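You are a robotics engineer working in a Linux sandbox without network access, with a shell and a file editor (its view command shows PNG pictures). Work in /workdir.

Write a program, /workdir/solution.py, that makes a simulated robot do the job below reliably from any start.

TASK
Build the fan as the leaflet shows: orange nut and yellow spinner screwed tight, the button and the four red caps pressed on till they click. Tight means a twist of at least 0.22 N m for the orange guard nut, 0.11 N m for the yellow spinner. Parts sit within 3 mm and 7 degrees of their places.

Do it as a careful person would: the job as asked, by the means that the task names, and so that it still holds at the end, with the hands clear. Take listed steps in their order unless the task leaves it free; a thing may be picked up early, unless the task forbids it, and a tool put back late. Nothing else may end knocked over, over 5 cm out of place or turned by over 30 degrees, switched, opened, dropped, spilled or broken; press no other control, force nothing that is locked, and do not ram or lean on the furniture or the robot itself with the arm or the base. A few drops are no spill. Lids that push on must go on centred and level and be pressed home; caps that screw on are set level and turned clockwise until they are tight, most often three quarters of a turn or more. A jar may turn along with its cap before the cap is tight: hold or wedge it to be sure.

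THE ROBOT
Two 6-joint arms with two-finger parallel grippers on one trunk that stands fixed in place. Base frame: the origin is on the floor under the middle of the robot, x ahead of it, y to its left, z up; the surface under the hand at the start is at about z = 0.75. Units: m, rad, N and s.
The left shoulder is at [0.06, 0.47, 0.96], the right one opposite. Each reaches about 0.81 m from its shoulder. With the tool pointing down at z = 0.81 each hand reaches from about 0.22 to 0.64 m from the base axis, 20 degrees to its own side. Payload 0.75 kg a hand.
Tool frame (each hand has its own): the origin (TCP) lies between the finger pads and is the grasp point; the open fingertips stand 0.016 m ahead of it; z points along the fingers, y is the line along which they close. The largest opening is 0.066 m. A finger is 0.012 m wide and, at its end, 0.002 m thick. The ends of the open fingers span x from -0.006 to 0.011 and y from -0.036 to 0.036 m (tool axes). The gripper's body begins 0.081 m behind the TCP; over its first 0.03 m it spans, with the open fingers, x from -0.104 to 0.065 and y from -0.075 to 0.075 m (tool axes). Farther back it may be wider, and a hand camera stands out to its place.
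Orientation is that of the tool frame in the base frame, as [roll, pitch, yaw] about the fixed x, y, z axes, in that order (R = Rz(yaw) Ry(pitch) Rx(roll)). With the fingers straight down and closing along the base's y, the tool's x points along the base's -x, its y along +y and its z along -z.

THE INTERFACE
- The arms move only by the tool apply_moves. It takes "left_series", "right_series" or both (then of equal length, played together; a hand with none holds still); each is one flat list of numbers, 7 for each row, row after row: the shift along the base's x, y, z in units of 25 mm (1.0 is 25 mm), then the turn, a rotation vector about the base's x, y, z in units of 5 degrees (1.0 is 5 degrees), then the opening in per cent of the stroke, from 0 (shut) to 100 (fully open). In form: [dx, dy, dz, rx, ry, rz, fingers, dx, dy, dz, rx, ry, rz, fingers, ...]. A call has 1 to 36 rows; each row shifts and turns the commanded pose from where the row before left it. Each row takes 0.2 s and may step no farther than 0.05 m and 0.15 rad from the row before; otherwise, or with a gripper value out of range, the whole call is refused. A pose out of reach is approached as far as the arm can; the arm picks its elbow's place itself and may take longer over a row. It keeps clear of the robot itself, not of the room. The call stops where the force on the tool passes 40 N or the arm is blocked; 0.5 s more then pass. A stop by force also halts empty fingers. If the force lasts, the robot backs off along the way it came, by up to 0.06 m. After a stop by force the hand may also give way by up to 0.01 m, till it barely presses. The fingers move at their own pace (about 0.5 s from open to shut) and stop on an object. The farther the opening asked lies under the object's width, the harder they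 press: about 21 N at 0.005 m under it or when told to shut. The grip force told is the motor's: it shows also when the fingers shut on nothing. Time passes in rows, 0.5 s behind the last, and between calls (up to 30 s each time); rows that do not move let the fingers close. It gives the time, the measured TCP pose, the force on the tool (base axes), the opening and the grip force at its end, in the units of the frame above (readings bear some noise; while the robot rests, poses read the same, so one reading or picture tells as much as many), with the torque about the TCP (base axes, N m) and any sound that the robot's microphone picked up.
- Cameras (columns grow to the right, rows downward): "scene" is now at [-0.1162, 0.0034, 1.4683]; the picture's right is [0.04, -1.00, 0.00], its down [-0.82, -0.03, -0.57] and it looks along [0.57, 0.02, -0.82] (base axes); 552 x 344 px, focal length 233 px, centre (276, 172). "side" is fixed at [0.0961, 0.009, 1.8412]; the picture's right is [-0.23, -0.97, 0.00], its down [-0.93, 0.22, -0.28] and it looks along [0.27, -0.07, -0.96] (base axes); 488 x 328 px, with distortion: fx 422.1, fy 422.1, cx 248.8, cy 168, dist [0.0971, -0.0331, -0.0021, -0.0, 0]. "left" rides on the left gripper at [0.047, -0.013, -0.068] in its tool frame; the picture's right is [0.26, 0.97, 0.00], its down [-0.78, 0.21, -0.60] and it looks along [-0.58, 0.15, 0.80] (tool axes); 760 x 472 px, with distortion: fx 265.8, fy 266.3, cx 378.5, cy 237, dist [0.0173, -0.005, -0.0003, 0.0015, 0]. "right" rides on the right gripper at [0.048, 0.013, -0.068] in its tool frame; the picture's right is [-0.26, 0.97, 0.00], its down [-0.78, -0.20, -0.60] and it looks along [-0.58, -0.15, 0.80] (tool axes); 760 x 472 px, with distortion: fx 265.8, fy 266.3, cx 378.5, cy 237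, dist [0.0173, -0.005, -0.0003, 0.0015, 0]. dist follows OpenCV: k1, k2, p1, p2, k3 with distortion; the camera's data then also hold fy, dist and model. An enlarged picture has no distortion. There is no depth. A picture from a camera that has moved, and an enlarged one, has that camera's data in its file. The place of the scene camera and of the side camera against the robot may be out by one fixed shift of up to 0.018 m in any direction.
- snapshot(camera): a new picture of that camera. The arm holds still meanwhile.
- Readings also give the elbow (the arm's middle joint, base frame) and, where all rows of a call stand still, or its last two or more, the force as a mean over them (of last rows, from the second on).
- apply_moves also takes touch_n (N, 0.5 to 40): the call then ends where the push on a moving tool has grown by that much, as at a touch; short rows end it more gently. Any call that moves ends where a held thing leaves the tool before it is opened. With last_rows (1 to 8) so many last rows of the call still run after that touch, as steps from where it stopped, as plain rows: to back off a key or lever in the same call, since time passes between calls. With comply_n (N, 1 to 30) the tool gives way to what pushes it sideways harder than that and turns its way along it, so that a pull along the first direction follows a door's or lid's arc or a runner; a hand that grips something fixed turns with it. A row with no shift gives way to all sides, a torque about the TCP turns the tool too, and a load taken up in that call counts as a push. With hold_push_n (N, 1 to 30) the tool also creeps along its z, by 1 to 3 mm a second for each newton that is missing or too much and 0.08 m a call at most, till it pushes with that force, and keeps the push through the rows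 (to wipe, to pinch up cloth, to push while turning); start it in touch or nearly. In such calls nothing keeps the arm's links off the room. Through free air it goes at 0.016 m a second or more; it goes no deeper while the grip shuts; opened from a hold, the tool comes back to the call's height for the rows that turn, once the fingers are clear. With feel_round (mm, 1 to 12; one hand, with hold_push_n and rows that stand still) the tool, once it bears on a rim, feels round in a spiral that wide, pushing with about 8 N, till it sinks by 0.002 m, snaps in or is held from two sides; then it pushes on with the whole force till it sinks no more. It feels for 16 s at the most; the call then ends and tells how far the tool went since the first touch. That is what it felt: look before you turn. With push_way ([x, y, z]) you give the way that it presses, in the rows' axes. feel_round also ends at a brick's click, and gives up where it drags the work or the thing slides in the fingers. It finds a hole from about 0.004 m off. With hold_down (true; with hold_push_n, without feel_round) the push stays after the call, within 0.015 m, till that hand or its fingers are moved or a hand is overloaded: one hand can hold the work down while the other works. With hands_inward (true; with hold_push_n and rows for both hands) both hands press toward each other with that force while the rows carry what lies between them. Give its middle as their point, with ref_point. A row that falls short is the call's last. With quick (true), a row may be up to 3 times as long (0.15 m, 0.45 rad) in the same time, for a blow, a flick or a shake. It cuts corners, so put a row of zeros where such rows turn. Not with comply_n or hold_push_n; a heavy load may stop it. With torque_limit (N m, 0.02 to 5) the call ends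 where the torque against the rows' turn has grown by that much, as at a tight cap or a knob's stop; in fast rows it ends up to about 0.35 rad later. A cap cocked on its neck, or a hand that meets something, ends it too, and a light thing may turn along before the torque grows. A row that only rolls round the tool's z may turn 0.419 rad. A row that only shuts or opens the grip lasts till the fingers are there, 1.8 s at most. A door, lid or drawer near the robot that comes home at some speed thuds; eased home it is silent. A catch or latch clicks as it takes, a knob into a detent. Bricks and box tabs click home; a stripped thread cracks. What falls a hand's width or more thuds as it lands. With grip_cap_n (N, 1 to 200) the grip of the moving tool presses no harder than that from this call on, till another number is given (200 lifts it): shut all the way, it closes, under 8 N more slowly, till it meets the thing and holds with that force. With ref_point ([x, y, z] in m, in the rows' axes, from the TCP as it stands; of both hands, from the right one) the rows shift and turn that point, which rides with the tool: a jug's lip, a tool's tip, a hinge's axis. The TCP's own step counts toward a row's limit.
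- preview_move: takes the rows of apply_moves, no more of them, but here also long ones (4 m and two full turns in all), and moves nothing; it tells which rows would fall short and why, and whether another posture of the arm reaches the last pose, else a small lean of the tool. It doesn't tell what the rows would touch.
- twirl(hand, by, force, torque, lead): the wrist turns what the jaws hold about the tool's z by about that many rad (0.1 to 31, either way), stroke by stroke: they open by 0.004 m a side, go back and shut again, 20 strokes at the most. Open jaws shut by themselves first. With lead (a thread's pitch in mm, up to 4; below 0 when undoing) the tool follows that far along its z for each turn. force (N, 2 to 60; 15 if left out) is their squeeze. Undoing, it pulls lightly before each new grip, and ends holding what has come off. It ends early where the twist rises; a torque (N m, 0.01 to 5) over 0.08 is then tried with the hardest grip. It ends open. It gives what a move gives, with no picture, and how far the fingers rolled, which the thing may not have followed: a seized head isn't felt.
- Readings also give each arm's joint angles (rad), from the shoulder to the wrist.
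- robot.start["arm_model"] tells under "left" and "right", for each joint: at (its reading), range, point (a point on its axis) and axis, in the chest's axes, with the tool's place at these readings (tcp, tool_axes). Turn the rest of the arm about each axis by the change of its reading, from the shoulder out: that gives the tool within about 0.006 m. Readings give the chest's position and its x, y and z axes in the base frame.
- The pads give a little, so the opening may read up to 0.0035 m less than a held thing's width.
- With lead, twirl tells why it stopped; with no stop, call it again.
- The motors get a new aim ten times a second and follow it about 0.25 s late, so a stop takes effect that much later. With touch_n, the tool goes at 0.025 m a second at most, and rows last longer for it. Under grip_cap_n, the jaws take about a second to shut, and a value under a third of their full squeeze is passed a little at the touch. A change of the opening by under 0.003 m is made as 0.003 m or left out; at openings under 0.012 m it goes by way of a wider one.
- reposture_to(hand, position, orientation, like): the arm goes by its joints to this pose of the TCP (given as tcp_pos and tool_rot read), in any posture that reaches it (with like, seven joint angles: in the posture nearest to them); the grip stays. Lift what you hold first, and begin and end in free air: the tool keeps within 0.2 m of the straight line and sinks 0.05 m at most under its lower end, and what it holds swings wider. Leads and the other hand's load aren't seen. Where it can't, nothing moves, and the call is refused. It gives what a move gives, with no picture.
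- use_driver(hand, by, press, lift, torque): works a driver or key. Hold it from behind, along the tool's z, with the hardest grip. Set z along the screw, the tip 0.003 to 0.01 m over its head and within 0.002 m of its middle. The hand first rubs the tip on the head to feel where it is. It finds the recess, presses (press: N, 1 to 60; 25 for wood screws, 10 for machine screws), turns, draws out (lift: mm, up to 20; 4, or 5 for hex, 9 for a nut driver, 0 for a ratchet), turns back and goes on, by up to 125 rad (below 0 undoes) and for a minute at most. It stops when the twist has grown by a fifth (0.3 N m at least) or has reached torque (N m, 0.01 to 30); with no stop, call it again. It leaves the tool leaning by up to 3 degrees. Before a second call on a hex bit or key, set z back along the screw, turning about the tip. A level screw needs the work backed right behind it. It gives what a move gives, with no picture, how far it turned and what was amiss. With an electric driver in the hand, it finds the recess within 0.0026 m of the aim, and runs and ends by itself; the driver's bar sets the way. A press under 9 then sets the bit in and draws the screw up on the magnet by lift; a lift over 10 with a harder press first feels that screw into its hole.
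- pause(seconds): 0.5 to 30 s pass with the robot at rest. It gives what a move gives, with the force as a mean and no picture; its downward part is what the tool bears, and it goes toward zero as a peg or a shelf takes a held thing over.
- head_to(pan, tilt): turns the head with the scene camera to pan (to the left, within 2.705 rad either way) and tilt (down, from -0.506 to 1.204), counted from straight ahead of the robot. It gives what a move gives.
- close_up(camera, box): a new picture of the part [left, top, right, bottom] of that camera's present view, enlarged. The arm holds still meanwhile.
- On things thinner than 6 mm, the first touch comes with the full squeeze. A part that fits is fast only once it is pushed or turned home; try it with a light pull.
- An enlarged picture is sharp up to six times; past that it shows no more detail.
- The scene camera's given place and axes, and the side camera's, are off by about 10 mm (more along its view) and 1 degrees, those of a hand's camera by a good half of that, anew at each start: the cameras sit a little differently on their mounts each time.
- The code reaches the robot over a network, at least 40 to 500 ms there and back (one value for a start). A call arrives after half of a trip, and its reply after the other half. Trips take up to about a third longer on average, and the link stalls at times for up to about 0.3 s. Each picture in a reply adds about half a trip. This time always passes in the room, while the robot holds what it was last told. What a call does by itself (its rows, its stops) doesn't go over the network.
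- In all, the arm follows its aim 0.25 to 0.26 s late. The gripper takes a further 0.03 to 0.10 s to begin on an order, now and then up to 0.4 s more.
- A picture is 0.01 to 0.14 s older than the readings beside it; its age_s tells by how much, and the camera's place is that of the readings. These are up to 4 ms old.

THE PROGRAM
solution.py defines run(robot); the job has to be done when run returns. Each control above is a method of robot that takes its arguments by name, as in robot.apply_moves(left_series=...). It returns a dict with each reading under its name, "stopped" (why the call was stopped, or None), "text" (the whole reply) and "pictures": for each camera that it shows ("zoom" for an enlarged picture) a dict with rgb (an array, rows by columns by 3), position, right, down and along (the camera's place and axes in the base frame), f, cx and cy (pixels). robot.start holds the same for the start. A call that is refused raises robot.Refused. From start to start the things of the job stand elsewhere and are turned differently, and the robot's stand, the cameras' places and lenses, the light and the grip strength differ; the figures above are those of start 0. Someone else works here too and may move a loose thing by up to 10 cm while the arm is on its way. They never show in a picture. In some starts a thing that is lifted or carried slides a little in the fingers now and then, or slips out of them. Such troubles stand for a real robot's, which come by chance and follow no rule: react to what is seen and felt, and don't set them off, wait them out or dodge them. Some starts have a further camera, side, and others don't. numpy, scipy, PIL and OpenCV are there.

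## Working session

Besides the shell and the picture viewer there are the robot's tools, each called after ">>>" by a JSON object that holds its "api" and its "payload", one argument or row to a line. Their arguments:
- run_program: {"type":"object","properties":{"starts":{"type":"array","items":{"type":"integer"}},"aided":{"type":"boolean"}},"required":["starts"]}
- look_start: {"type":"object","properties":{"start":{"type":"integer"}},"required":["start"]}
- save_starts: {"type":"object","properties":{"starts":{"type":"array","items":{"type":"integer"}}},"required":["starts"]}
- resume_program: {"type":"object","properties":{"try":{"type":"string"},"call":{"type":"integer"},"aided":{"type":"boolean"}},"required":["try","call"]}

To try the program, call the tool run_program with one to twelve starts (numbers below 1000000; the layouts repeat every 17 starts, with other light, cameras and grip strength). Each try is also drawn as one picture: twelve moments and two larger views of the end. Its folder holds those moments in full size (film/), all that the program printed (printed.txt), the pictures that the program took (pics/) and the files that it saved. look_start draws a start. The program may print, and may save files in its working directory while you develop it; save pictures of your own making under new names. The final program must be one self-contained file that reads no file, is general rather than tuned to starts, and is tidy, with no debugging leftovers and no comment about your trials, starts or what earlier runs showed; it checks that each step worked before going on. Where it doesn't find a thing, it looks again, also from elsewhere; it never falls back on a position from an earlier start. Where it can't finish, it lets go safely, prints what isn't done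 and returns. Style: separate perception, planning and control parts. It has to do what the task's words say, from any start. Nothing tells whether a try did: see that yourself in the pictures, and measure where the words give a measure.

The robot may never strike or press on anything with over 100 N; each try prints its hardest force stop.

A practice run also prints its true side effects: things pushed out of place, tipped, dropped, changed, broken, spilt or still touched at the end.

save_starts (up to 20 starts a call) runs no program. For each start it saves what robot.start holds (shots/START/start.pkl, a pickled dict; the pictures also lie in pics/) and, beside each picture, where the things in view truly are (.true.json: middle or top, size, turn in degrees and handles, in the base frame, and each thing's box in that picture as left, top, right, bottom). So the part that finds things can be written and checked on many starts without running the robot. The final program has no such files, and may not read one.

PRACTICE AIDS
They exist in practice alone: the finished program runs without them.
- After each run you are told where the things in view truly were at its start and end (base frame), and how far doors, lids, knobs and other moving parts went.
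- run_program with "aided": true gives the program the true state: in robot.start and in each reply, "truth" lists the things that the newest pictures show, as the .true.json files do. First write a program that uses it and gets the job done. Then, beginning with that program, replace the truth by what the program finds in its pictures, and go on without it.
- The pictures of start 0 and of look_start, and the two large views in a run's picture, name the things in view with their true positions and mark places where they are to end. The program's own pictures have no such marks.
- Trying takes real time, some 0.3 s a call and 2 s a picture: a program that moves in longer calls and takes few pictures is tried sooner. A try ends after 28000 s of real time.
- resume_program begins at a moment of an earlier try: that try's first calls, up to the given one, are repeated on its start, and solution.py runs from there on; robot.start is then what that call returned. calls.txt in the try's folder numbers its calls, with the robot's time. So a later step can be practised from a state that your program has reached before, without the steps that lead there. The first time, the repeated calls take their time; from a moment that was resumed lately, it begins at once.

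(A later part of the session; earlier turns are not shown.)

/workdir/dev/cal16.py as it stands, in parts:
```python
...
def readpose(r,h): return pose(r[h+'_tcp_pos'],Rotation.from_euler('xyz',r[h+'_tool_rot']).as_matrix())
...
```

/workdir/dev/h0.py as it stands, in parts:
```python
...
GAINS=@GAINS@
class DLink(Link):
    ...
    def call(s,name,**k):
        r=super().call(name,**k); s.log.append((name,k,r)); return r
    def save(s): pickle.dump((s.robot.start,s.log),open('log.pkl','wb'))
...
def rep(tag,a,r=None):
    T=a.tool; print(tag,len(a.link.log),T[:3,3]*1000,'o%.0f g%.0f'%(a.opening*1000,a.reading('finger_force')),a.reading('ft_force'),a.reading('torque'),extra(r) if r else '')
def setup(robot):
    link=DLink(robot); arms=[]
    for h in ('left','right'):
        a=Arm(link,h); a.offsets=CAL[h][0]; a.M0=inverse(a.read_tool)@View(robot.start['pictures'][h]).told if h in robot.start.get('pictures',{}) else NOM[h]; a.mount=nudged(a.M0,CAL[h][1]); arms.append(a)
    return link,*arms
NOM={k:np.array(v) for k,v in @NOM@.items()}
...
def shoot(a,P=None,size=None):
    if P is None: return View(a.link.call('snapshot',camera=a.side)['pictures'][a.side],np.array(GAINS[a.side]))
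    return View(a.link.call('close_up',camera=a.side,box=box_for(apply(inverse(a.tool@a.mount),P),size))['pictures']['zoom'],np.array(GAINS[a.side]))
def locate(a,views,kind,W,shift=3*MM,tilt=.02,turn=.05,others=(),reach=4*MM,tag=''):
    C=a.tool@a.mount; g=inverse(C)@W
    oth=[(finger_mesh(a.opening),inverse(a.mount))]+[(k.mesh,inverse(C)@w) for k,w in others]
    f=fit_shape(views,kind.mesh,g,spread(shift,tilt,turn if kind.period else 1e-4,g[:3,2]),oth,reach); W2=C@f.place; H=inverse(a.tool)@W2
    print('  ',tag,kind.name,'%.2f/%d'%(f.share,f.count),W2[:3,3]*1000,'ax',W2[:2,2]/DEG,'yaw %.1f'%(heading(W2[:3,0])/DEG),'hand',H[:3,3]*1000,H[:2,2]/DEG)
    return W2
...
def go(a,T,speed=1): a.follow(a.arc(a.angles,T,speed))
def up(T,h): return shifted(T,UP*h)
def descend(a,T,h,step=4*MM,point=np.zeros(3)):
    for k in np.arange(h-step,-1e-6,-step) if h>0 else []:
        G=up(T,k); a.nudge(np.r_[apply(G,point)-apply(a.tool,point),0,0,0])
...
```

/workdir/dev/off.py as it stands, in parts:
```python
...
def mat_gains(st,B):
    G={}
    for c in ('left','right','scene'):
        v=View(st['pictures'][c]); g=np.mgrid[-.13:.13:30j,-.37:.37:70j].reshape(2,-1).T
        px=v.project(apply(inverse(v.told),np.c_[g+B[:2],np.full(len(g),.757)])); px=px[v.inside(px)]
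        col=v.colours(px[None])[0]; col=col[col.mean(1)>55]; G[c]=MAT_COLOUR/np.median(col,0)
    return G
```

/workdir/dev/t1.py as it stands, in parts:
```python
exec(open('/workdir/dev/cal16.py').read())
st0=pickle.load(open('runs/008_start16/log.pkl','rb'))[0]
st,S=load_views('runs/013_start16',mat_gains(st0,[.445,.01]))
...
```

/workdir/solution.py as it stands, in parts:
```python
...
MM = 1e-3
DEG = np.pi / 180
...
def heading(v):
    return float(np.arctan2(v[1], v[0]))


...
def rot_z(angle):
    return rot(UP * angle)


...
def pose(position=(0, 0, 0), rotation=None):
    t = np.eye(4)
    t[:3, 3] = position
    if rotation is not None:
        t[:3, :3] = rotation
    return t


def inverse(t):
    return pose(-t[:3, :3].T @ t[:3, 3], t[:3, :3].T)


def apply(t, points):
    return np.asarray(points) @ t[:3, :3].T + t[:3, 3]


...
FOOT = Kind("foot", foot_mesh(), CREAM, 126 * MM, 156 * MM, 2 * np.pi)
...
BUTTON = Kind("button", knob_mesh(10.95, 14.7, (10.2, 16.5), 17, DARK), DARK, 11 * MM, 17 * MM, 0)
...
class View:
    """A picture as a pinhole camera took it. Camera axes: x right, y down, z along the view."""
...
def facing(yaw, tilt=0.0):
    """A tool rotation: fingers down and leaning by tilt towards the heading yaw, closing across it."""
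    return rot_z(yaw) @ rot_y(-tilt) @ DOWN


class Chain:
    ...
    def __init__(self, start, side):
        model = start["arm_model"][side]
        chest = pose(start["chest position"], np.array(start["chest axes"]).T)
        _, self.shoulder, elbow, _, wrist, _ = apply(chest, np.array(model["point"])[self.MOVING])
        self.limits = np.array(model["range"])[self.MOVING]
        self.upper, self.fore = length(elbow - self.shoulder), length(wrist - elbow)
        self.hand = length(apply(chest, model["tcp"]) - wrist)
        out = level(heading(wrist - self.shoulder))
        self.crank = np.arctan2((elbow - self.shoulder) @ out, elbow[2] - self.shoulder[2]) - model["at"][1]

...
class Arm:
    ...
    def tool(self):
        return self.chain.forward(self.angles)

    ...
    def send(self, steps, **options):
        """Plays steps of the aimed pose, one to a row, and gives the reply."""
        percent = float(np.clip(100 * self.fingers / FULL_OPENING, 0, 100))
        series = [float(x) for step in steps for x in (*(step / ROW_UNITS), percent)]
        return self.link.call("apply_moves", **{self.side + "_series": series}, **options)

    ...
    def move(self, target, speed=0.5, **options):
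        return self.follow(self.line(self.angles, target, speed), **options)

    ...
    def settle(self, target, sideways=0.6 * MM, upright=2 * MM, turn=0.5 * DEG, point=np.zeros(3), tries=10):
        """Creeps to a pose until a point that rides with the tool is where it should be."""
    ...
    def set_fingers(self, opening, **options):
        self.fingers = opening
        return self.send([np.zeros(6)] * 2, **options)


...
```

```bash
cd /workdir; cat dev/off.py dev/lay.py dev/mont.py; cat dev/cal16.py; cat shots/16/pics/*scene*.true.json | head -150; ls shots/16 shots/16/pics
```

```text
import sys,pickle,glob,json,os,time
for f in sorted(glob.glob('/workdir/src/[a-z]_*.py')):
    exec(compile(open(f).read(),f,'exec'))
np.set_printoptions(precision=3,suppress=True,linewidth=200)
def draw(view,items,scale=1):
    im=np.clip(view.rgb,0,255).astype(np.uint8)[:,:,::-1].copy()
    im=cv2.resize(im,None,fx=scale,fy=scale,interpolation=cv2.INTER_CUBIC)
    for px,col in items:
        for p in px:
            if np.abs(p).max()<5000: cv2.circle(im,tuple(np.round(((p+.5)*scale-.5)*16).astype(int).tolist()),14,col,-1,cv2.LINE_AA,4)
    return im
def montage(ims,cols,out='/workdir/tmp/m.png',scale=1):
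    ims=[cv2.resize(i,None,fx=scale,fy=scale,interpolation=cv2.INTER_AREA) for i in ims]
    H=max(i.shape[0] for i in ims); W=max(i.shape[1] for i in ims); rows=(len(ims)+cols-1)//cols
    M=np.zeros((rows*H,cols*W,3),np.uint8)
    for k,i in enumerate(ims): M[k//cols*H:k//cols*H+i.shape[0],k%cols*W:k%cols*W+i.shape[1]]=i
    cv2.imwrite(out,M)
def load_views(run,gains):
    st,log=pickle.load(open(run+'/log.pkl','rb')); out=[]; last=st; 
    for n,k,r in log:
        if n=='snapshot': out.append(dict(cam=k['camera'],read=last,views=[View(r['pictures'][k['camera']],gains[k['camera']])]))
        elif n=='close_up' and out: out[-1]['views'].append(View(r['pictures']['zoom'],gains[k['camera']]))
        else: last=r
    return st,out
def mat_gains(st,B):
    G={}
    for c in ('left','right','scene'):
        v=View(st['pictures'][c]); g=np.mgrid[-.13:.13:30j,-.37:.37:70j].reshape(2,-1).T
        px=v.project(apply(inverse(v.told),np.c_[g+B[:2],np.full(len(g),.757)])); px=px[v.inside(px)]
        col=v.colours(px[None])[0]; col=col[col.mean(1)>55]; G[c]=MAT_COLOUR/np.median(col,0)
    return G
exec(open('/workdir/dev/off.py').read())
def truth(k):
    T={}
    for f in sorted(glob.glob(f'shots/{k}/pics/*.true.json')):
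        D={}
        for t in json.load(open(f))['things']: D.setdefault(t['name'],[]).append(t)
        for n in D:
            if len(D[n])>len(T.get(n,[])): T[n]=D[n]
    return T
def shaft(t):
    a=(t['yaw']-90)*DEG; return np.array(t['centre'])-level(a)*0.0293,a
if __name__=='__main__':
    im=np.full((1500,1800,3),255,np.uint8)
    for k in range(17):
        T={}
        for s in (k+34,k+17,k): 
            for n,v in truth(s).items():
                if len(v)>=len(T.get(n,[])): T[n]=v
        d=lambda p,s:np.hypot(p[0]-.06,p[1]-s*.47)
        S,a=shaft(T['fan foot with motor'][0]); b=T['fan parts board'][0]['centre']
        row=f"{k:2d} board {b[0]:.3f},{b[1]:.3f} shaft {S[0]:.2f},{S[1]:.2f} toe {wrap(a)/DEG:4.0f} L{d(S,1):.2f} R{d(S,-1):.2f}"
        for n in ('rear guard','blue propeller','front guard','orange guard nut','black push button','yellow spinner'):
            p=T[n][0]['centre']; row+=f" |{n.split()[-1][:3]} L{d(p,1):.2f} R{d(p,-1):.2f}"
        row+=' caps R'+','.join(f"{d(t['centre'],-1):.2f}" for t in T['red guard cap']); print(row)
        ox,oy=k%4*450+225,k//4*300+390
        P=lambda p:(int(ox-p[1]*400),int(oy-p[0]*500*.8-40))
        cv2.rectangle(im,P((b[0]-.155,b[1]-.4)),P((b[0]+.155,b[1]+.4)),(200,180,160),-1)
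        for s in (1,-1):
            for r,c in ((.46,(0,0,0)),(.55,(150,150,150))):
                pts=[P((.06+r*np.cos(t),s*.47+r*np.sin(t))) for t in np.linspace(-s*1.2,s*.1,30)]; cv2.polylines(im,[np.array(pts)],False,c)
        for n,r,c in (('rear guard',.088,(0,160,0)),('blue propeller',.071,(255,150,0)),('front guard',.088,(0,90,0)),('orange guard nut',.024,(0,120,255)),('black push button',.011,(0,0,0)),('yellow spinner',.0135,(0,220,220)),('red guard cap',.008,(0,0,255))):
            for t in T[n]: cv2.circle(im,P(t['centre']),int(r*400),c,-1)
        cv2.fillPoly(im,[np.array([P(S+rot_z(a)@p) for p in FOOT.mesh.points[44:66]])],(235,245,250)); cv2.circle(im,P(S),3,(0,0,0),-1)
        if 'desk fan leaflet' in T:
            t=T['desk fan leaflet'][0]; cv2.polylines(im,[np.array([P(np.array(t['centre'])+rot_z(t['yaw']*DEG)@[x*.21,y*.0965,0]) for x,y in ((1,1),(1,-1),(-1,-1),(-1,1))])],True,(200,0,200))
        cv2.putText(im,str(k),(ox-210,oy-330),0,.7,(0,0,0),2)
    cv2.imwrite('tmp/m.png',im)
import sys,cv2,numpy as np,os
# usage: mont.py out cols scale rot files...
out,cols,scale,rot=sys.argv[1],int(sys.argv[2]),float(sys.argv[3]),int(sys.argv[4])
ims=[]
for f in sys.argv[5:]:
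    im=cv2.imread(f)
    if rot: im=im[::-1,::-1].copy()
    im=cv2.resize(im,None,fx=scale,fy=scale,interpolation=cv2.INTER_CUBIC if scale>1 else cv2.INTER_AREA)
    cv2.putText(im,os.path.basename(f)[:-4],(5,15),0,0.5,(0,255,255),1)
    ims.append(im)
H=max(i.shape[0] for i in ims); W=max(i.shape[1] for i in ims)
rows=(len(ims)+cols-1)//cols
M=np.zeros((rows*H,cols*W,3),np.uint8)
for k,i in enumerate(ims): M[k//cols*H:k//cols*H+i.shape[0],k%cols*W:k%cols*W+i.shape[1]]=i
cv2.imwrite(out,M)
exec(open('/workdir/dev/geo.py').read())
def readpose(r,h): return pose(r[h+'_tcp_pos'],Rotation.from_euler('xyz',r[h+'_tool_rot']).as_matrix())
CAL={'left':(np.array([0.69,0.06,-0.11,-1.6,0.33,-1.18])*DEG,np.r_[np.array([-8.0,6.1,0.9])*MM,np.array([0.47,-0.46,-0.09])*DEG]),
     'right':(np.array([0.11,0.42,-0.59,-0.44,0.93,0.70])*DEG,np.r_[np.array([0.8,-0.9,1.4])*MM,np.array([-0.21,-0.06,0.04])*DEG])}
def campose(st,s,CAL=CAL):
    h=s['cam']; ch=Chain(st,h); M0=inverse(readpose(st,h))@View(st['pictures'][h]).told
    q=ch.solve(s['views'][0].told@inverse(M0))
    return ch.forward(q+CAL[h][0])@nudged(M0,CAL[h][1])
def rectify(v,C,O,ex,ey,w,h,res=4):
    g=np.mgrid[0:int(h*res),0:int(w*res)]
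    P=O+((g[1]/res-w/2)[...,None]*np.array(ex)+(h/2-g[0]/res)[...,None]*np.array(ey))*MM
    px=v.project(apply(inverse(C),P.reshape(-1,3))).reshape(*P.shape[:2],2)
    im=np.clip(v.colours(px),0,255).astype(np.uint8)[:,:,::-1].copy(); im[~v.inside(px)]=0
    for k in range(-int(w/20),int(w/20)+1):
        x=int((w/2+k*10)*res); im[:,max(0,min(x,im.shape[1]-1))]=im[:,max(0,min(x,im.shape[1]-1))]*0.7+(np.array([0,0,76]) if k%5==0 else 0)
    for k in range(-int(h/20),int(h/20)+1):
        y=int((h/2+k*10)*res); y=max(0,min(y,im.shape[0]-1)); im[y]=im[y]*0.7+(np.array([0,0,76]) if k%5==0 else 0)
    return im
def bundle2(S,build,P,free,Cs,W,iters=4,reach=1.5*MM,others=lambda s:(),sd=(.5*MM,.1*DEG),wsd=[2*MM,2*MM,.3*MM,.002,.002,.1],edges=None):
    """camera poses Cs with priors, common world pose W"""
    P=dict(P); C0=list(Cs); Cs=list(Cs); W0=W; nf=len(free); edges=edges or find_edges
    for it in range(iters):
        mesh=build(P); obs=[]
        for i,s in enumerate(S):
            for v in s['views']:
                pl=inverse(Cs[i])@W; o=outline_of(v,mesh,pl,others(s),most=900)
                if len(o.edges)<5: continue
                pts,px,n=o.locate(mesh,pl)
                off,cl=edges(o,px,n,int(max(2,reach*v.f/np.median(pts[:,2]))))
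                obs.append((i,o,px+off[:,None]*n,cl))
        for inner in range(4):
            mesh=build(P); alt=[build({**P,k:P[k]+0.01}) for k in free]
            n=nf+6*len(S)+6; A=np.eye(n)*1e-3; b=np.zeros(n); allm=[]; E=np.eye(6)*1e-5
            for i,o,t,cl in obs:
                pl=inverse(Cs[i])@W; m,J,no=edge_terms(o,mesh,pl,t)
                G=np.array([(m-edge_terms(o,a,pl,t)[0])/0.01 for a in alt]).reshape(nf,len(m)).T
                JC=np.array([difference(inverse(nudged(Cs[i],e))@W,pl)/1e-5 for e in E]).T
                JW=np.array([difference(inverse(Cs[i])@nudged(W,e),pl)/1e-5 for e in E]).T
                w=cl/(1+(m/(no*(4 if it<iters-2 else 2)))**2)**2/no**2*0.3
                idx=np.r_[np.arange(nf),nf+6*i+np.arange(6),n-6+np.arange(6)]; JJ=np.c_[G,J@JC,J@JW]
                A[np.ix_(idx,idx)]+=JJ.T@(JJ*w[:,None]); b[idx]+=JJ.T@(w*m); allm.append((m/no)[cl>.5])
            A[np.arange(nf),np.arange(nf)]+=1.0
            for i in range(len(S)):
                idx=nf+6*i+np.arange(6); w=1/np.repeat(sd,3)**2; A[idx,idx]+=w; b[idx]+=w*difference(C0[i],Cs[i])
            idx=n-6+np.arange(6); w=1/np.array(wsd)**2; A[idx,idx]+=w; b[idx]+=w*difference(W0,W)
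            x=np.linalg.solve(A,b)
            for k,d in zip(free,x): P[k]+=d
            for i in range(len(S)): Cs[i]=nudged(Cs[i],x[nf+6*i:][:6])
            W=nudged(W,x[-6:])
    s_=np.sqrt(np.diag(np.linalg.inv(A)))
    print('med',np.median(np.abs(np.concatenate(allm))),' '.join(f'{k}={P[k]:.2f}({s:.2f})' for k,s in zip(free,s_)))
    print('W',difference(W,W0)*[1e3,1e3,1e3,57,57,57],'cam rms',np.sqrt(np.mean([difference(a,b)**2 for a,b in zip(Cs,C0)],0))*[1e3,1e3,1e3,57,57,57])
    return P,[inverse(c)@W for c in Cs],W
def grad_edges(o,px,n,reach):
    off,cl=find_edges(o,px,n,reach)
    steps=np.arange(-reach-1,reach+2); line=px[:,None]+steps[None,:,None]*n[:,None]; side=(n[:,::-1]*[1,-1])[:,None]
    rgb=sum(o.view.colours(line+k*side) for k in (-1.2,0,1.2))/3; ch=np.linalg.norm(rgb[:,2:]-rgb[:,:-2],axis=2)
    k=np.argmax(ch*(1-.5*(steps[1:-1]/(reach+1))**2),1); st=o.inner==STEEL
    off[st]=steps[1:-1][k][st]; cl[st]=np.clip(ch.max(1)/40,0,1)[st]
    return off,cl
{"time_s": 0.0, "things": [{"name": "fan foot with motor", "centre": [0.456, 0.011, 0.835], "size": [0.127, 0.191, 0.156], "yaw": -90.0, "tilt": 0, "foot_top_z": [0.757, 0.913], "box": [240, 182, 270, 232]}, {"name": "rear guard", "centre": [0.5, 0.31, 0.785], "size": [0.176, 0.176, 0.055], "yaw": -90.0, "tilt": 0, "foot_top_z": [0.757, 0.812], "box": [157, 188, 205, 225]}, {"name": "blue propeller", "centre": [0.37, 0.165, 0.771], "size": [0.142, 0.142, 0.028], "yaw": -90.0, "tilt": 0, "foot_top_z": [0.757, 0.785], "box": [197, 218, 235, 250]}, {"name": "front guard", "centre": [0.539, -0.327, 0.785], "size": [0.176, 0.176, 0.056], "yaw": -7.0, "tilt": 0, "foot_top_z": [0.757, 0.813], "box": [308, 177, 348, 207]}, {"name": "black push button", "centre": [0.328, -0.014, 0.766], "size": [0.022, 0.022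, 0.017], "yaw": 74.0, "tilt": 0, "foot_top_z": [0.757, 0.774], "box": [260, 235, 266, 242]}, {"name": "orange guard nut", "centre": [0.607, -0.137, 0.763], "size": [0.048, 0.048, 0.014], "yaw": 80.0, "tilt": 15, "foot_top_z": [0.749, 0.777], "box": [280, 181, 290, 188]}, {"name": "yellow spinner", "centre": [0.35, -0.153, 0.768], "size": [0.027, 0.027, 0.021], "yaw": 159.0, "tilt": 0, "foot_top_z": [0.757, 0.778], "box": [295, 226, 302, 234]}, {"name": "red guard cap", "centre": [0.313, 0.028, 0.766], "size": [0.016, 0.016, 0.018], "yaw": 91.0, "tilt": 0, "foot_top_z": [0.757, 0.775]}, {"name": "red guard cap", "centre": [0.387, -0.426, 0.759], "size": [0.016, 0.016, 0.018], "yaw": 113.0, "tilt": 0, "foot_top_z": [0.75, 0.768]}, {"name": "red guard cap", "centre": [0.376, -0.272, 0.766], "size": [0.016, 0.016, 0.018], "yaw": -94.0, "tilt": 0, "foot_top_z": [0.757, 0.775]}, {"name": "red guard cap", "centre": [0.306, -0.22, 0.766], "size": [0.016, 0.016, 0.018], "yaw": -36.0, "tilt": 0, "foot_top_z": [0.757, 0.775]}, {"name": "fan parts board", "centre": [0.445, 0.01, 0.754], "size": [0.8, 0.31, 0.008], "yaw": -90.0, "tilt": 0, "foot_top_z": [0.75, 0.757], "box": [145, 183, 361, 261]}, {"name": "desk fan leaflet", "centre": [0.753, -0.025, 0.883], "size": [0.42, 0.193, 0.265], "yaw": -90.0, "tilt": 0, "foot_top_z": [0.75, 1.015], "box": [211, 115, 303, 183]}]}shots/16:
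pics
start.pkl

shots/16/pics:
000_left.json
000_left.png
000_left.true.json
000_right.json
000_right.png
000_right.true.json
000_scene.json
000_scene.png
000_scene.true.json
000_side.json
000_side.png
000_side.true.json
```

>>> {"api": "look_start", "payload": {
  "start": 16
}}

```text
time_s: 0.0
left_tcp_pos: [0.3503, 0.0411, 0.9923]
left_tool_rot: [3.122, -0.014, 3.138]
left_ft_force: [0.0, -0.1, -0.2]
left_torque: [-0.04, 0.01, 0.01]
left_opening: 0.066
left_finger_force: 0.2
left_joint angles: [0.976, 0.625, 0.0, 0.869, 0.0, 1.674, 0.97]
left_elbow: [0.1848, 0.2848, 1.169]
right_tcp_pos: [0.2896, -0.2038, 1.1181]
right_tool_rot: [-3.126, -0.012, -3.138]
right_ft_force: [0.2, 0.0, 0.3]
right_torque: [0.02, 0.02, -0.01]
right_opening: 0.066
right_finger_force: 0.2
right_joint angles: [0.859, 0.005, 0.0, 1.37, 0.0, 1.785, 0.855]
right_elbow: [0.1, -0.4241, 1.26]
chest position: [-0.0001, 0.0001, 0.96]
chest axes: [[1.0, 0.0, 0.0], [0.0, 1.0, 0.0], [0.0, 0.0, 1.0]]
head pan, tilt: [-0.11, 0.744]
pictures: runs/018_start16/pics/000_scene.png, runs/018_start16/pics/000_right.png, runs/018_start16/pics/000_left.png, runs/018_start16/pics/000_side.png
```

View /workdir/runs/018_start16/pics/000_side.png

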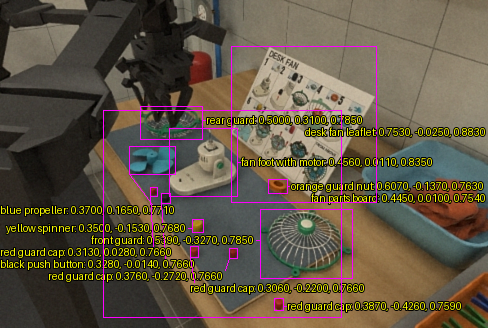

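View /workdir/runs/018_start16/pics/000_left.png

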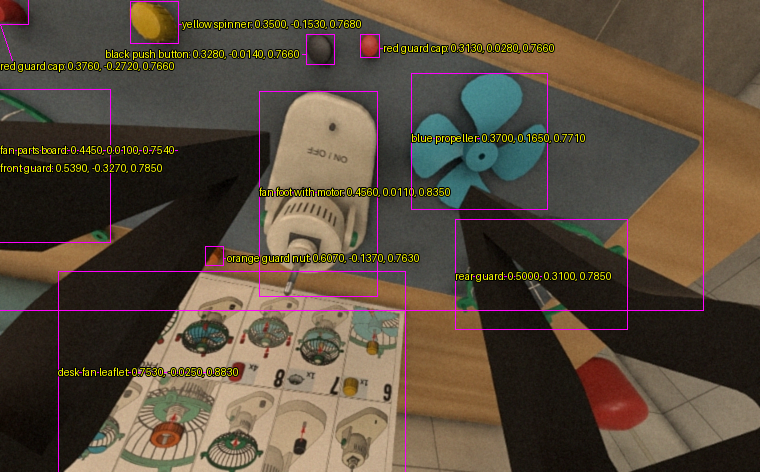

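```bash
cd /workdir; python dev/lay.py; cat runs/017_start16/printed.txt; ls runs/017_start16
```

```text
 0 board 0.445,0.010 shaft 0.55,-0.02 toe -159 L0.69 R0.67 |gua L0.47 R0.90 |pro L0.43 R0.71 |gua L0.94 R0.42 |nut L0.83 R0.58 |but L0.78 R0.48 |spi L0.68 R0.38 caps R0.39,0.27,0.41,0.31
 1 board 0.495,0.160 shaft 0.54,0.13 toe    3 L0.59 R0.77 |gua L0.49 R1.05 |pro L0.39 R0.86 |gua L0.78 R0.59 |nut L0.69 R0.72 |but L0.39 R0.73 |spi L0.69 R0.42 caps R0.50,0.45,0.49,0.47
 2 board 0.495,0.160 shaft 0.54,0.16 toe -180 L0.57 R0.79 |gua L0.49 R1.05 |pro L0.39 R0.86 |gua L0.83 R0.59 |nut L0.69 R0.67 |but L0.65 R0.44 |spi L0.63 R0.60 caps R0.61,0.36,0.49,0.44
 3 board 0.494,0.063 shaft 0.53,0.07 toe -180 L0.62 R0.71 |gua L0.50 R0.97 |pro L0.44 R0.78 |gua L0.91 R0.55 |nut L0.79 R0.68 |but L0.48 R0.64 |spi L0.61 R0.52 caps R0.29,0.41,0.41,0.37
 4 board 0.445,0.110 shaft 0.51,0.08 toe    6 L0.59 R0.71 |gua L0.44 R1.06 |pro L0.37 R0.80 |gua L0.82 R0.52 |nut L0.70 R0.65 |but L0.59 R0.45 |spi L0.50 R0.56 caps R0.70,0.30,0.42,0.33
 5 board 0.545,0.060 shaft 0.56,0.05 toe -178 L0.66 R0.72 |gua L0.55 R0.99 |pro L0.48 R0.80 |gua L0.89 R0.59 |nut L0.84 R0.71 |but L0.66 R0.52 |spi L0.78 R0.62 caps R0.38,0.41,0.47,0.49
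 6 board 0.445,-0.040 shaft 0.49,-0.04 toe -180 L0.66 R0.61 |gua L0.57 R0.81 |pro L0.47 R0.66 |gua L1.01 R0.41 |nut L0.80 R0.54 |but L0.59 R0.46 |spi L0.64 R0.42 caps R0.34,0.40,0.25,0.26
 7 board 0.495,0.110 shaft 0.46,0.10 toe   -8 L0.54 R0.69 |gua L0.49 R1.01 |pro L0.41 R0.82 |gua L0.91 R0.61 |nut L0.73 R0.68 |but L0.64 R0.60 |spi L0.65 R0.49 caps R0.39,0.35,0.54,0.43
 8 board 0.545,0.010 shaft 0.59,0.01 toe -180 L0.70 R0.71 |gua L0.55 R0.99 |pro L0.51 R0.76 |gua L1.00 R0.59 |nut L0.82 R0.65 |but L0.74 R0.55 |spi L0.73 R0.48 caps R0.58,0.41,0.42,0.41
 9 board 0.445,-0.040 shaft 0.49,-0.04 toe -180 L0.66 R0.61 |gua L0.49 R0.85 |pro L0.47 R0.66 |gua L0.99 R0.51 |nut L0.84 R0.60 |but L0.53 R0.52 |spi L0.63 R0.43 caps R0.24,0.33,0.34,0.28
10 board 0.495,0.110 shaft 0.54,0.11 toe -180 L0.60 R0.75 |gua L0.49 R1.01 |pro L0.34 R0.87 |gua L0.88 R0.60 |nut L0.74 R0.68 |but L0.49 R0.61 |spi L0.63 R0.47 caps R0.54,0.42,0.46,0.40
11 board 0.445,0.010 shaft 0.53,-0.01 toe   89 L0.67 R0.65 |gua L0.47 R0.90 |pro L0.43 R0.71 |gua L0.97 R0.51 |nut L0.80 R0.54 |but L0.68 R0.37 |spi L0.54 R0.51 caps R0.52,0.35,0.41,0.29
12 board 0.445,0.160 shaft 0.57,0.16 toe -180 L0.59 R0.81 |gua L0.44 R1.03 |pro L0.35 R0.84 |gua L0.85 R0.55 |nut L0.68 R0.67 |but L0.54 R0.51 |spi L0.55 R0.56 caps R0.63,0.39,0.36,0.48
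13 board 0.445,0.160 shaft 0.48,0.16 toe -180 L0.52 R0.76 |gua L0.44 R1.03 |pro L0.35 R0.84 |gua L0.77 R0.56 |nut L0.68 R0.69 |but L0.57 R0.49 |spi L0.36 R0.71 caps R0.59,0.51,0.42,0.34
14 board 0.445,0.110 shaft 0.49,0.11 toe -180 L0.56 R0.72 |gua L0.44 R1.06 |pro L0.43 R0.85 |gua L0.88 R0.51 |nut L0.78 R0.64 |but L0.65 R0.53 |spi L0.61 R0.50 caps R0.40,0.54,0.58,0.34
15 board 0.445,0.060 shaft 0.49,0.06 toe -180 L0.59 R0.68 |gua L0.44 R0.98 |pro L0.40 R0.75 |gua L0.87 R0.52 |nut L0.76 R0.63 |but L0.76 R0.32 |spi L0.61 R0.51 caps R0.60,0.30,0.42,0.37
16 board 0.445,0.010 shaft 0.49,0.01 toe -180 L0.63 R0.64 |gua L0.47 R0.90 |pro L0.43 R0.71 |gua L0.93 R0.50 |nut L0.82 R0.64 |but L0.55 R0.53 |spi L0.69 R0.43 caps R0.56,0.33,0.37,0.35
    cap 1.00/223 [313.1  26.7 755.5] ax [-0.3  0.1] yaw 0.0 hand [ 5.6 -1.6 63.1] [-0.4  0.4]
at 20 [313.9  29.3 775.1] o32 g0 [-7.3, -13.7, 2.8] [-0.1, 0.09, -0.09] 
shut 21 [314.9  30.1 775.2] o15 g33 [-7.4, -13.6, 2.7] [0.05, -0.07, -0.08] 
   held cap 1.00/144 [ 3.7 -0.1 19.5] [0.9 0.7]
put 27 [ 331.  -330.2  776.7] o15 g33 [-9.3, -5.0, 8.9] [0.01, -0.07, -0.04] 
    button 0.97/273 [327.7 -15.2 754.8] ax [0.  0.1] yaw -0.0 hand [ 6.7 -3.6 66.1] [-0.5  0.5]
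at 43 [332.  -14.4 775.6] o39 g0 [3.1, 2.9, 2.4] [-0.09, 0.1, -0.06] 
shut 44 [331.7 -14.5 774.5] o21 g33 [2.3, 5.3, 3.8] [-0.11, 0.07, 0.03] 
   held button 1.00/208 [ 4.3 -0.2 19.7] [-0.4  0.9]
   held button 0.87/195 [ 4.3 -0.2 19.6] [0.2 1.4]
    foot 0.89/303 [485.1   8.7 755.9] ax [-0.3 -0.1] yaw -180.0 hand [-11.2 -98.4  57. ] [-0.4  1. ]
hover 59 [386.4  13.1 810.8] o21 g33 [-12.6, -16.3, 0.7] [0.08, -0.05, -0.13] 
miss [ 0.3  0.1 15.9]
miss [ 0.6 -0.3 14.3] [-11.6, -15.7, 1.1]
miss [ 2.2  1.6 13.6] [2.9, 5.0, 1.5]
miss [0.8 0.2 8.4] [10.3, 14.4, 4.3]
miss [-0.1 -0.5  6.5] [5.4, 9.4, 1.6]
miss [-0.1 -0.4  6.3] [4.9, 8.0, 1.3]
miss [-0.  -0.1  6. ] [3.8, 5.9, 2.0]
push5 66 [386.2  13.4 797.7] o21 g33 [-4.0, -6.5, 9.5] [-0.14, 0.05, -0.01] 
miss [0.1 0.7 2.7]
push10 67 [386.1  12.9 796.8] o21 g33 [2.3, 5.3, 14.5] [-0.27, 0.09, -0.08] heard: snap
miss [0.  0.1 1.8]
push15 68 [386.2  13.1 796.8] o21 g33 [-0.4, 0.1, 17.0] [-0.38, 0.18, -0.07] 
miss [0.1 0.4 1.8]
push22 69 [386.3  13.6 796.1] o21 g33 [-3.7, -4.3, 23.8] [-0.6, 0.29, 0.01] 
miss [0.2 0.9 1.1]
   held button 0.87/176 [ 4.7 -0.2 19.3] [-0.2  1.8]
    button 0.87/266 [384.6   9.1 775.7] ax [-0.1  0.2] yaw 0.0 hand [-1.2 -2.8 34.1] [1.7 2.3]
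    foot 0.78/275 [484.8   9.3 754.8] ax [-0.6 -0.1] yaw -179.9 hand [ -18.9 -102.3   50.8] [2.  2.7]
[100.   -0.1  22. ]
calls.txt
film
film.png
log.pkl
pics
printed.txt
solution.py
```

```bash
cd /workdir; cat > dev/mk0.py <<'EOF'
exec(open('/workdir/dev/cal16.py').read())
st0=pickle.load(open('runs/008_start16/log.pkl','rb'))[0]
G={k:v.round(3).tolist() for k,v in mat_gains(st0,[.445,.01]).items()}
N={h:(inverse(readpose(st0,h))@View(st0['pictures'][h]).told).tolist() for h in ('left','right')}
def plain(x):
    if isinstance(x,dict): return {k:plain(v) for k,v in x.items()}
    return np.asarray(x).tolist()
ST={k:plain(st0[k]) for k in ('arm_model','chest position','chest axes')}
s=open('dev/h0.py').read().replace('@GAINS@',repr(G)).replace('@NOM@',repr(N)).replace('@ST@',repr(ST))
open('dev/h0x.py','w').write(s); print(G)
EOF
python - <<'EOF'
s=open('/workdir/dev/h0.py').read()
s=s.replace("""    link=DLink(robot); arms=[]
""","""    link=DLink(robot); arms=[]; print(list(robot.start)[:60] if 'arm_model' not in robot.start else 'model there')
    if 'left_tcp_pos' not in robot.start: link.call('pause',seconds=.5)
    link.readings={**link.readings,**@ST@}
""").replace("if h in robot.start.get('pictures',{}) else NOM[h]","if 0 else NOM[h]")
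s+='''
def side(link,box=(130,110,330,260)): link.call('close_up',camera='side',box=list(box))
def yaw_from(a,P): return heading(np.array(P)-a.chain.shoulder)
def along(T,d): return T@pose([0,0,d])
'''
open('/workdir/dev/h0.py','w').write(s)
EOF
python dev/mk0.py
cat > dev/p2.py <<'EOF'
def run(robot):
    link,L,R=setup(robot)
    try:
        F=pose([.4848,.0093,.756],rot_z(np.pi)); oth=lambda F:[(BUTTON,F@pose([.1,0,.022]))]
        R.fingers=.05; R.move(up(R.tool,.1))
        P=apply(F,[0,0,.103]); Rr=facing(yaw_from(R,P),30*DEG); G=pose(P-Rr@np.array([3.6,0,6])*MM,Rr)
        go(R,up(along(G,-.06),.03)); R.move(along(G,-.04))
        F=locate(R,[shoot(R)],FOOT,F,others=oth(F),tilt=.005)
        P=apply(F,[0,0,.106]); G=pose(P-Rr@np.array([3.6,0,6])*MM,Rr)
        R.move(along(G,-.008)); R.settle(G,upright=1*MM,turn=.02); rep('at',R); side(link)
        F=locate(R,[shoot(R)],FOOT,F,others=oth(F),tilt=.005)
        R.set_fingers(0); rep('shut',R); H=inverse(R.tool)@F
        r=link.call('pause',seconds=1); rep('pause',R,r)
        for k in range(3):
            r=R.move(up(R.tool,.01)); rep('lift',R,r); F=locate(R,[shoot(R)],FOOT,R.tool@H,others=oth(F),tilt=.1,reach=10*MM); H=inverse(R.tool)@F
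        r=link.call('pause',seconds=1); rep('pause',R,r); side(link)
        F2=pose([.40,-.035,.757],rot_z(np.pi+.1)); G=F2@inverse(H)
        r=R.move(up(G,.02)); rep('moved',R,r); F=locate(R,[shoot(R)],FOOT,R.tool@H,others=oth(F),tilt=.1,reach=10*MM); H=inverse(R.tool)@F;  G=F2@inverse(H)
        R.move(up(G,.008)); descend(R,G,.008); rep('down',R); R.set_fingers(.05); R.move(along(G,-.06)); locate(R,[shoot(R)],FOOT,F2,others=oth(F2),tilt=.005); side(link)
    finally: link.save()
EOF
cat src/* dev/h0x.py dev/p2.py > solution.py
```

```text
{'left': [1.152, 1.239, 1.432], 'right': [1.031, 1.08, 1.241], 'scene': [1.165, 1.212, 1.393]}
```

>>> {"api": "resume_program", "payload": {
  "try": "runs/017_start16",
  "call": 74,
  "aided": true
}}

```text
start 16: the program crashed; ended at 112 s after 1 calls; force stops 0; side effects: none; picture: runs/019_start16/film.png
truly, at the start (base frame, m): fan foot with motor middle [0.456, 0.011, 0.835], turned -90.0 degrees; rear guard middle [0.5, 0.31, 0.785], turned -90.0 degrees; blue propeller middle [0.37, 0.165, 0.771], turned -90.0 degrees; front guard middle [0.539, -0.327, 0.785], turned -7.0 degrees; black push button middle [0.328, -0.014, 0.766], turned 74.0 degrees; orange guard nut middle [0.607, -0.137, 0.763], turned 80.0 degrees; yellow spinner middle [0.35, -0.153, 0.768], turned 159.0 degrees; red guard cap middle [0.313, 0.028, 0.766], turned 91.0 degrees; red guard cap middle [0.387, -0.426, 0.759], turned 113.0 degrees; red guard cap middle [0.376, -0.272, 0.766], turned -94.0 degrees; red guard cap middle [0.306, -0.22, 0.766], turned -36.0 degrees; fan parts board middle [0.445, 0.01, 0.754], turned -90.0 degrees; desk fan leaflet middle [0.753, -0.025, 0.883], turned -90.0 degrees
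truly, at the end (base frame, m): fan foot with motor middle [0.456, 0.012, 0.835], turned -90.0 degrees; rear guard middle [0.5, 0.31, 0.785], turned -90.0 degrees; blue propeller middle [0.37, 0.165, 0.771], turned -90.0 degrees; front guard middle [0.539, -0.327, 0.785], turned -7.0 degrees; black push button middle [0.385, 0.01, 0.788], turned 138.0 degrees; orange guard nut middle [0.607, -0.137, 0.763], turned 80.0 degrees; yellow spinner middle [0.35, -0.153, 0.768], turned 159.0 degrees; red guard cap middle [0.328, -0.331, 0.766], turned 62.0 degrees; red guard cap middle [0.387, -0.426, 0.759], turned 113.0 degrees; red guard cap middle [0.376, -0.272, 0.766], turned -94.0 degrees; red guard cap middle [0.306, -0.22, 0.766], turned -36.0 degrees; fan parts board middle [0.445, 0.01, 0.754], turned -90.0 degrees; desk fan leaflet middle [0.753, -0.025, 0.883], turned -90.0 degrees
truly, parts that move: clothes peg jaw turns from 0 (shut) to 18 (open) degrees: -0 at the start, -0 to -0 on the way, -0 at the end; tumble dryer water tank slides from 0 (shut) to 200 (open) mm: 0 at the start, 0 to 0 on the way, 0 at the end
model there
Traceback (most recent call last):
  File "solution.py", line 758, in run
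    R.fingers=.05; R.move(up(R.tool,.1))
                   ~~~~~~^^^^^^^^^^^^^^^
  File "solution.py", line 642, in move
    return self.follow(self.line(self.angles, target, speed), **options)
           ~~~~~~~~~~~^^^^^^^^^^^^^^^^^^^^^^^^^^^^^^^^^^^^^^^^^^^^^^^^^^
  File "solution.py", line 613, in follow
    raise Setback(f"the {self.side} arm stopped: {reply['stopped'] or 'out of reach'}")
<run_path>.Setback: the right arm stopped: out of reach
```

```bash
cd /workdir; sed -i 's/R.fingers=.05; R.move(up(R.tool,.1))/R.fingers=.05; R.move(shifted(R.tool,[-.04,-.06,.07]))/' dev/p2.py; cat src/* dev/h0x.py dev/p2.py > solution.py
```

```text
(no output)
```

>>> {"api": "resume_program", "payload": {
  "try": "runs/017_start16",
  "call": 74,
  "aided": true
}}

```text
start 16: the program crashed; ended at 146 s after 28 calls; force stops 1, the hardest at 40 N; side effects: fan foot is still touched; picture: runs/020_start16/film.png
truly, at the start (base frame, m): fan foot with motor middle [0.456, 0.011, 0.835], turned -90.0 degrees; rear guard middle [0.5, 0.31, 0.785], turned -90.0 degrees; blue propeller middle [0.37, 0.165, 0.771], turned -90.0 degrees; front guard middle [0.539, -0.327, 0.785], turned -7.0 degrees; black push button middle [0.328, -0.014, 0.766], turned 74.0 degrees; orange guard nut middle [0.607, -0.137, 0.763], turned 80.0 degrees; yellow spinner middle [0.35, -0.153, 0.768], turned 159.0 degrees; red guard cap middle [0.313, 0.028, 0.766], turned 91.0 degrees; red guard cap middle [0.387, -0.426, 0.759], turned 113.0 degrees; red guard cap middle [0.376, -0.272, 0.766], turned -94.0 degrees; red guard cap middle [0.306, -0.22, 0.766], turned -36.0 degrees; fan parts board middle [0.445, 0.01, 0.754], turned -90.0 degrees; desk fan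 leaflet middle [0.753, -0.025, 0.883], turned -90.0 degrees
truly, at the end (base frame, m): fan foot with motor middle [0.381, -0.032, 0.836], turned -86.0 degrees; rear guard middle [0.5, 0.31, 0.785], turned -90.0 degrees; blue propeller middle [0.37, 0.165, 0.771], turned -90.0 degrees; front guard middle [0.539, -0.327, 0.785], turned -7.0 degrees; black push button middle [0.311, -0.038, 0.788], turned 142.0 degrees; orange guard nut middle [0.607, -0.137, 0.763], turned 80.0 degrees; yellow spinner middle [0.35, -0.153, 0.768], turned 159.0 degrees; red guard cap middle [0.328, -0.331, 0.766], turned 62.0 degrees; red guard cap middle [0.387, -0.426, 0.759], turned 113.0 degrees; red guard cap middle [0.376, -0.272, 0.766], turned -94.0 degrees; red guard cap middle [0.306, -0.22, 0.766], turned -36.0 degrees; fan parts board middle [0.445, 0.01, 0.754], turned -90.0 degrees; desk fan leaflet middle [0.753, -0.025, 0.883], turned -90.0 degrees
model there
    foot 0.73/142 [485.9   9.5 755.8] ax [-0.4  0.2] yaw 179.9 hand [ 57.5  -2.4 140.1] [-28.8   0.8]
at 15 [485.9   8.9 869.1] o50 g0 [7.6, 4.8, 2.9] [-0.12, -0.07, 0.12] 
    foot 0.60/118 [485.4   9.3 755.4] ax [-0.3  0.2] yaw 179.8 hand [57.6  1.4 98.1] [-29.  -0.]
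shut 18 [484.9  11.1 871.9] o26 g33 [-0.9, -5.1, -0.1] [0.26, -0.27, 0.12] 
pause 19 [484.9  11.1 871.9] o26 g33 [0.0, -4.7, 0.5] [0.22, -0.2, 0.14] 
lift 20 [482.2   8.6 872. ] o26 g32 [1.3, -0.3, -6.1] [0.13, -0.37, 0.03] 
    foot 0.59/111 [480.9   6.  755.6] ax [-0.5  0. ] yaw 178.0 hand [ 59.4  -0.1 100.1] [-27.8   0. ]
lift 22 [479.7   7.1 871.8] o26 g33 [2.9, 1.6, -9.1] [0.16, -0.27, -0.05] 
    foot 0.60/113 [478.4   4.4 755.5] ax [-0.6 -0.1] yaw 178.2 hand [ 57.7  -0.1 101. ] [-26.8   0. ]
lift 24 [476.5   5.4 871.7] o26 g33 [0.4, -0.4, -13.4] [0.11, -0.38, 0.0] 
    foot 0.61/114 [475.1   2.4 755.3] ax [-0.6  0. ] yaw 178.1 hand [ 56.   -0.2 102.1] [-25.8   0.1]
pause 26 [473.3   7.6 872.6] o26 g32 [0.7, 1.9, -12.3] [0.09, -0.32, 0.02] 
Traceback (most recent call last):
  File "solution.py", line 771, in run
    r=R.move(up(G,.02)); rep('moved',R,r); F=locate(R,[shoot(R)],FOOT,R.tool@H,others=oth(F),tilt=.1,reach=10*MM); H=inverse(R.tool)@F;  G=F2@inverse(H)
  File "solution.py", line 642, in move
    return self.follow(self.line(self.angles, target, speed), **options)
           ~~~~~~~~~~~^^^^^^^^^^^^^^^^^^^^^^^^^^^^^^^^^^^^^^^^^^^^^^^^^^
  File "solution.py", line 613, in follow
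    raise Setback(f"the {self.side} arm stopped: {reply['stopped'] or 'out of reach'}")
<run_path>.Setback: the right arm stopped: stopped in row 15 (right hand): the force on the tool passed its limit at 40 N (the readings are from after the stop); the commanded pose is now the measured one
```

```bash
cd /workdir; python - <<'EOF'
import pickle,numpy as np
st,log=pickle.load(open('runs/020_start16/log.pkl','rb'))
for i,(n,k,r) in enumerate(log[-11:]):
    if n=='apply_moves':
        s=np.array(k['right_series']).reshape(-1,7); print(len(s),(s[:,:3].sum(0)*25).round(1),(s[:,3:6].sum(0)*5).round(1), r['right_tcp_pos'],r['right_tool_rot'],r['right_ft_force'],r['right_torque'],r['time_s'])
print(log[-1][2]['text'])
EOF
ls runs/020_start16/pics
```

```text
2 [0. 0. 0.] [0. 0. 0.] [0.4855, 0.0115, 0.8743] [-3.133, 0.552, -2.293] [-0.9, -5.1, -0.1] [0.26, -0.27, 0.12] 132.8
1 [ 0.3  0.4 17.6] [ 0.4 -0.4  0. ] [0.4828, 0.0091, 0.8743] [-3.136, 0.525, -2.298] [1.3, -0.3, -6.1] [0.13, -0.37, 0.03] 135.8
1 [-0.1 -0.  10.5] [ 0. -0.  0.] [0.4803, 0.0076, 0.8741] [-3.136, 0.508, -2.292] [2.9, 1.6, -9.1] [0.16, -0.27, -0.05] 137.5
1 [-0.2 -0.1 10. ] [0. 0. 0.] [0.4771, 0.006, 0.8739] [-3.136, 0.487, -2.29] [0.4, -0.4, -13.4] [0.11, -0.38, 0.0] 139.1
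15 [-72.8 -41.3  16.4] [-0.2  0.5  7.4] [0.413, -0.0276, 0.8742] [3.138, 0.448, -2.178] [-8.2, -10.1, -0.7] [-0.21, -0.33, -0.18] 145.9
time_s: 145.9
left_tcp_pos: [0.301, 0.334, 1.0583]
left_tool_rot: [3.138, 0.028, 3.109]
left_ft_force: [0.2, 0.3, -0.6]
left_torque: [-0.01, 0.02, 0.0]
left_opening: 0.066
left_finger_force: 0.0
left_joint angles: [0.525, -0.286, 0.0, 1.88, -0.017, 1.527, 0.492]
left_elbow: [0.036, 0.4842, 1.265]
right_tcp_pos: [0.413, -0.0276, 0.8742]
right_tool_rot: [3.138, 0.448, -2.178]
right_ft_force: [-8.2, -10.1, -0.7]
right_torque: [-0.21, -0.33, -0.18]
right_opening: 0.0265
right_finger_force: 32.8
right_joint angles: [0.883, 0.555, 0.0, 1.461, 0.061, 0.679, -0.122]
right_elbow: [0.192, -0.3091, 1.1829]
right joints allow a turn about the tool's z of: [3.142, -2.967]
chest position: [-0.0002, 0.0001, 0.96]
chest axes: [[1.0, 0.0, 0.0], [0.0, 1.0, 0.0], [0.0, 0.0, 1.0]]
head pan, tilt: [-0.11, 0.744]
stops so far: 1, the hardest at 40 N
stopped in row 15 (right hand): the force on the tool passed its limit at 40 N (the readings are from after the stop); the commanded pose is now the measured one
093_zoom.json
093_zoom.png
098_right.json
098_right.png
112_zoom.json
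112_zoom.png
113_right.json
113_right.png
118_right.json
118_right.png
120_right.json
120_right.png
122_right.json
122_right.png
124_zoom.json
124_zoom.png
```

View /workdir/runs/020_start16/film.png

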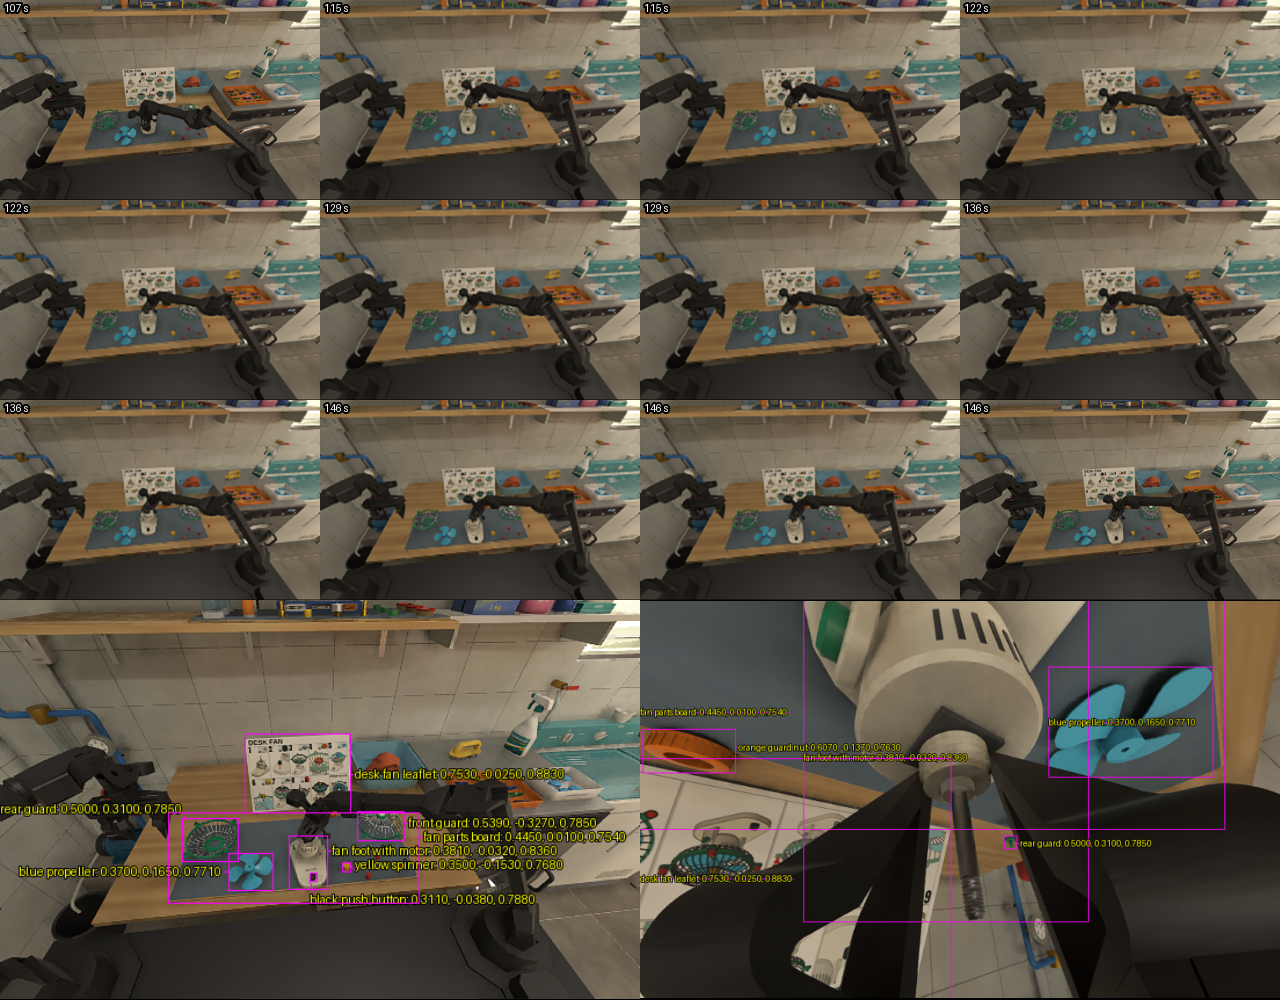

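```bash
cd /workdir; sed -n 88,96p runs/020_start16/calls.txt | cut -c1-150; cat > dev/p3.py <<'EOF'
def run(robot):
    link,L,R=setup(robot)
    try:
        F=pose([.4854,.0093,.756],rot_z(np.pi)); oth=lambda F:[(BUTTON,F@pose([.1,0,.022]))]
        R.fingers=0; H=inverse(R.tool)@F; T0=R.tool
        for k in range(7):
            r=R.send([np.r_[0,0,.0075,0,0,0]]*2+[np.zeros(6)]*3); rep('lift',R,r)
            if r['stopped'] or R.tool[2,3]>T0[2,3]+.01: break
        F=locate(R,[shoot(R)],FOOT,R.tool@H,others=oth(F),tilt=.1,reach=10*MM); side(link)
    finally: link.save()
EOF
cat src/* dev/h0x.py dev/p3.py > solution.py
```

```text
88 128.7 s apply_moves
89 129.7 s apply_moves
90 130.1 s close_up
91 130.7 s snapshot
92 132.8 s apply_moves
93 134.6 s pause
94 135.8 s apply_moves
95 136.2 s snapshot
96 137.5 s apply_moves
```

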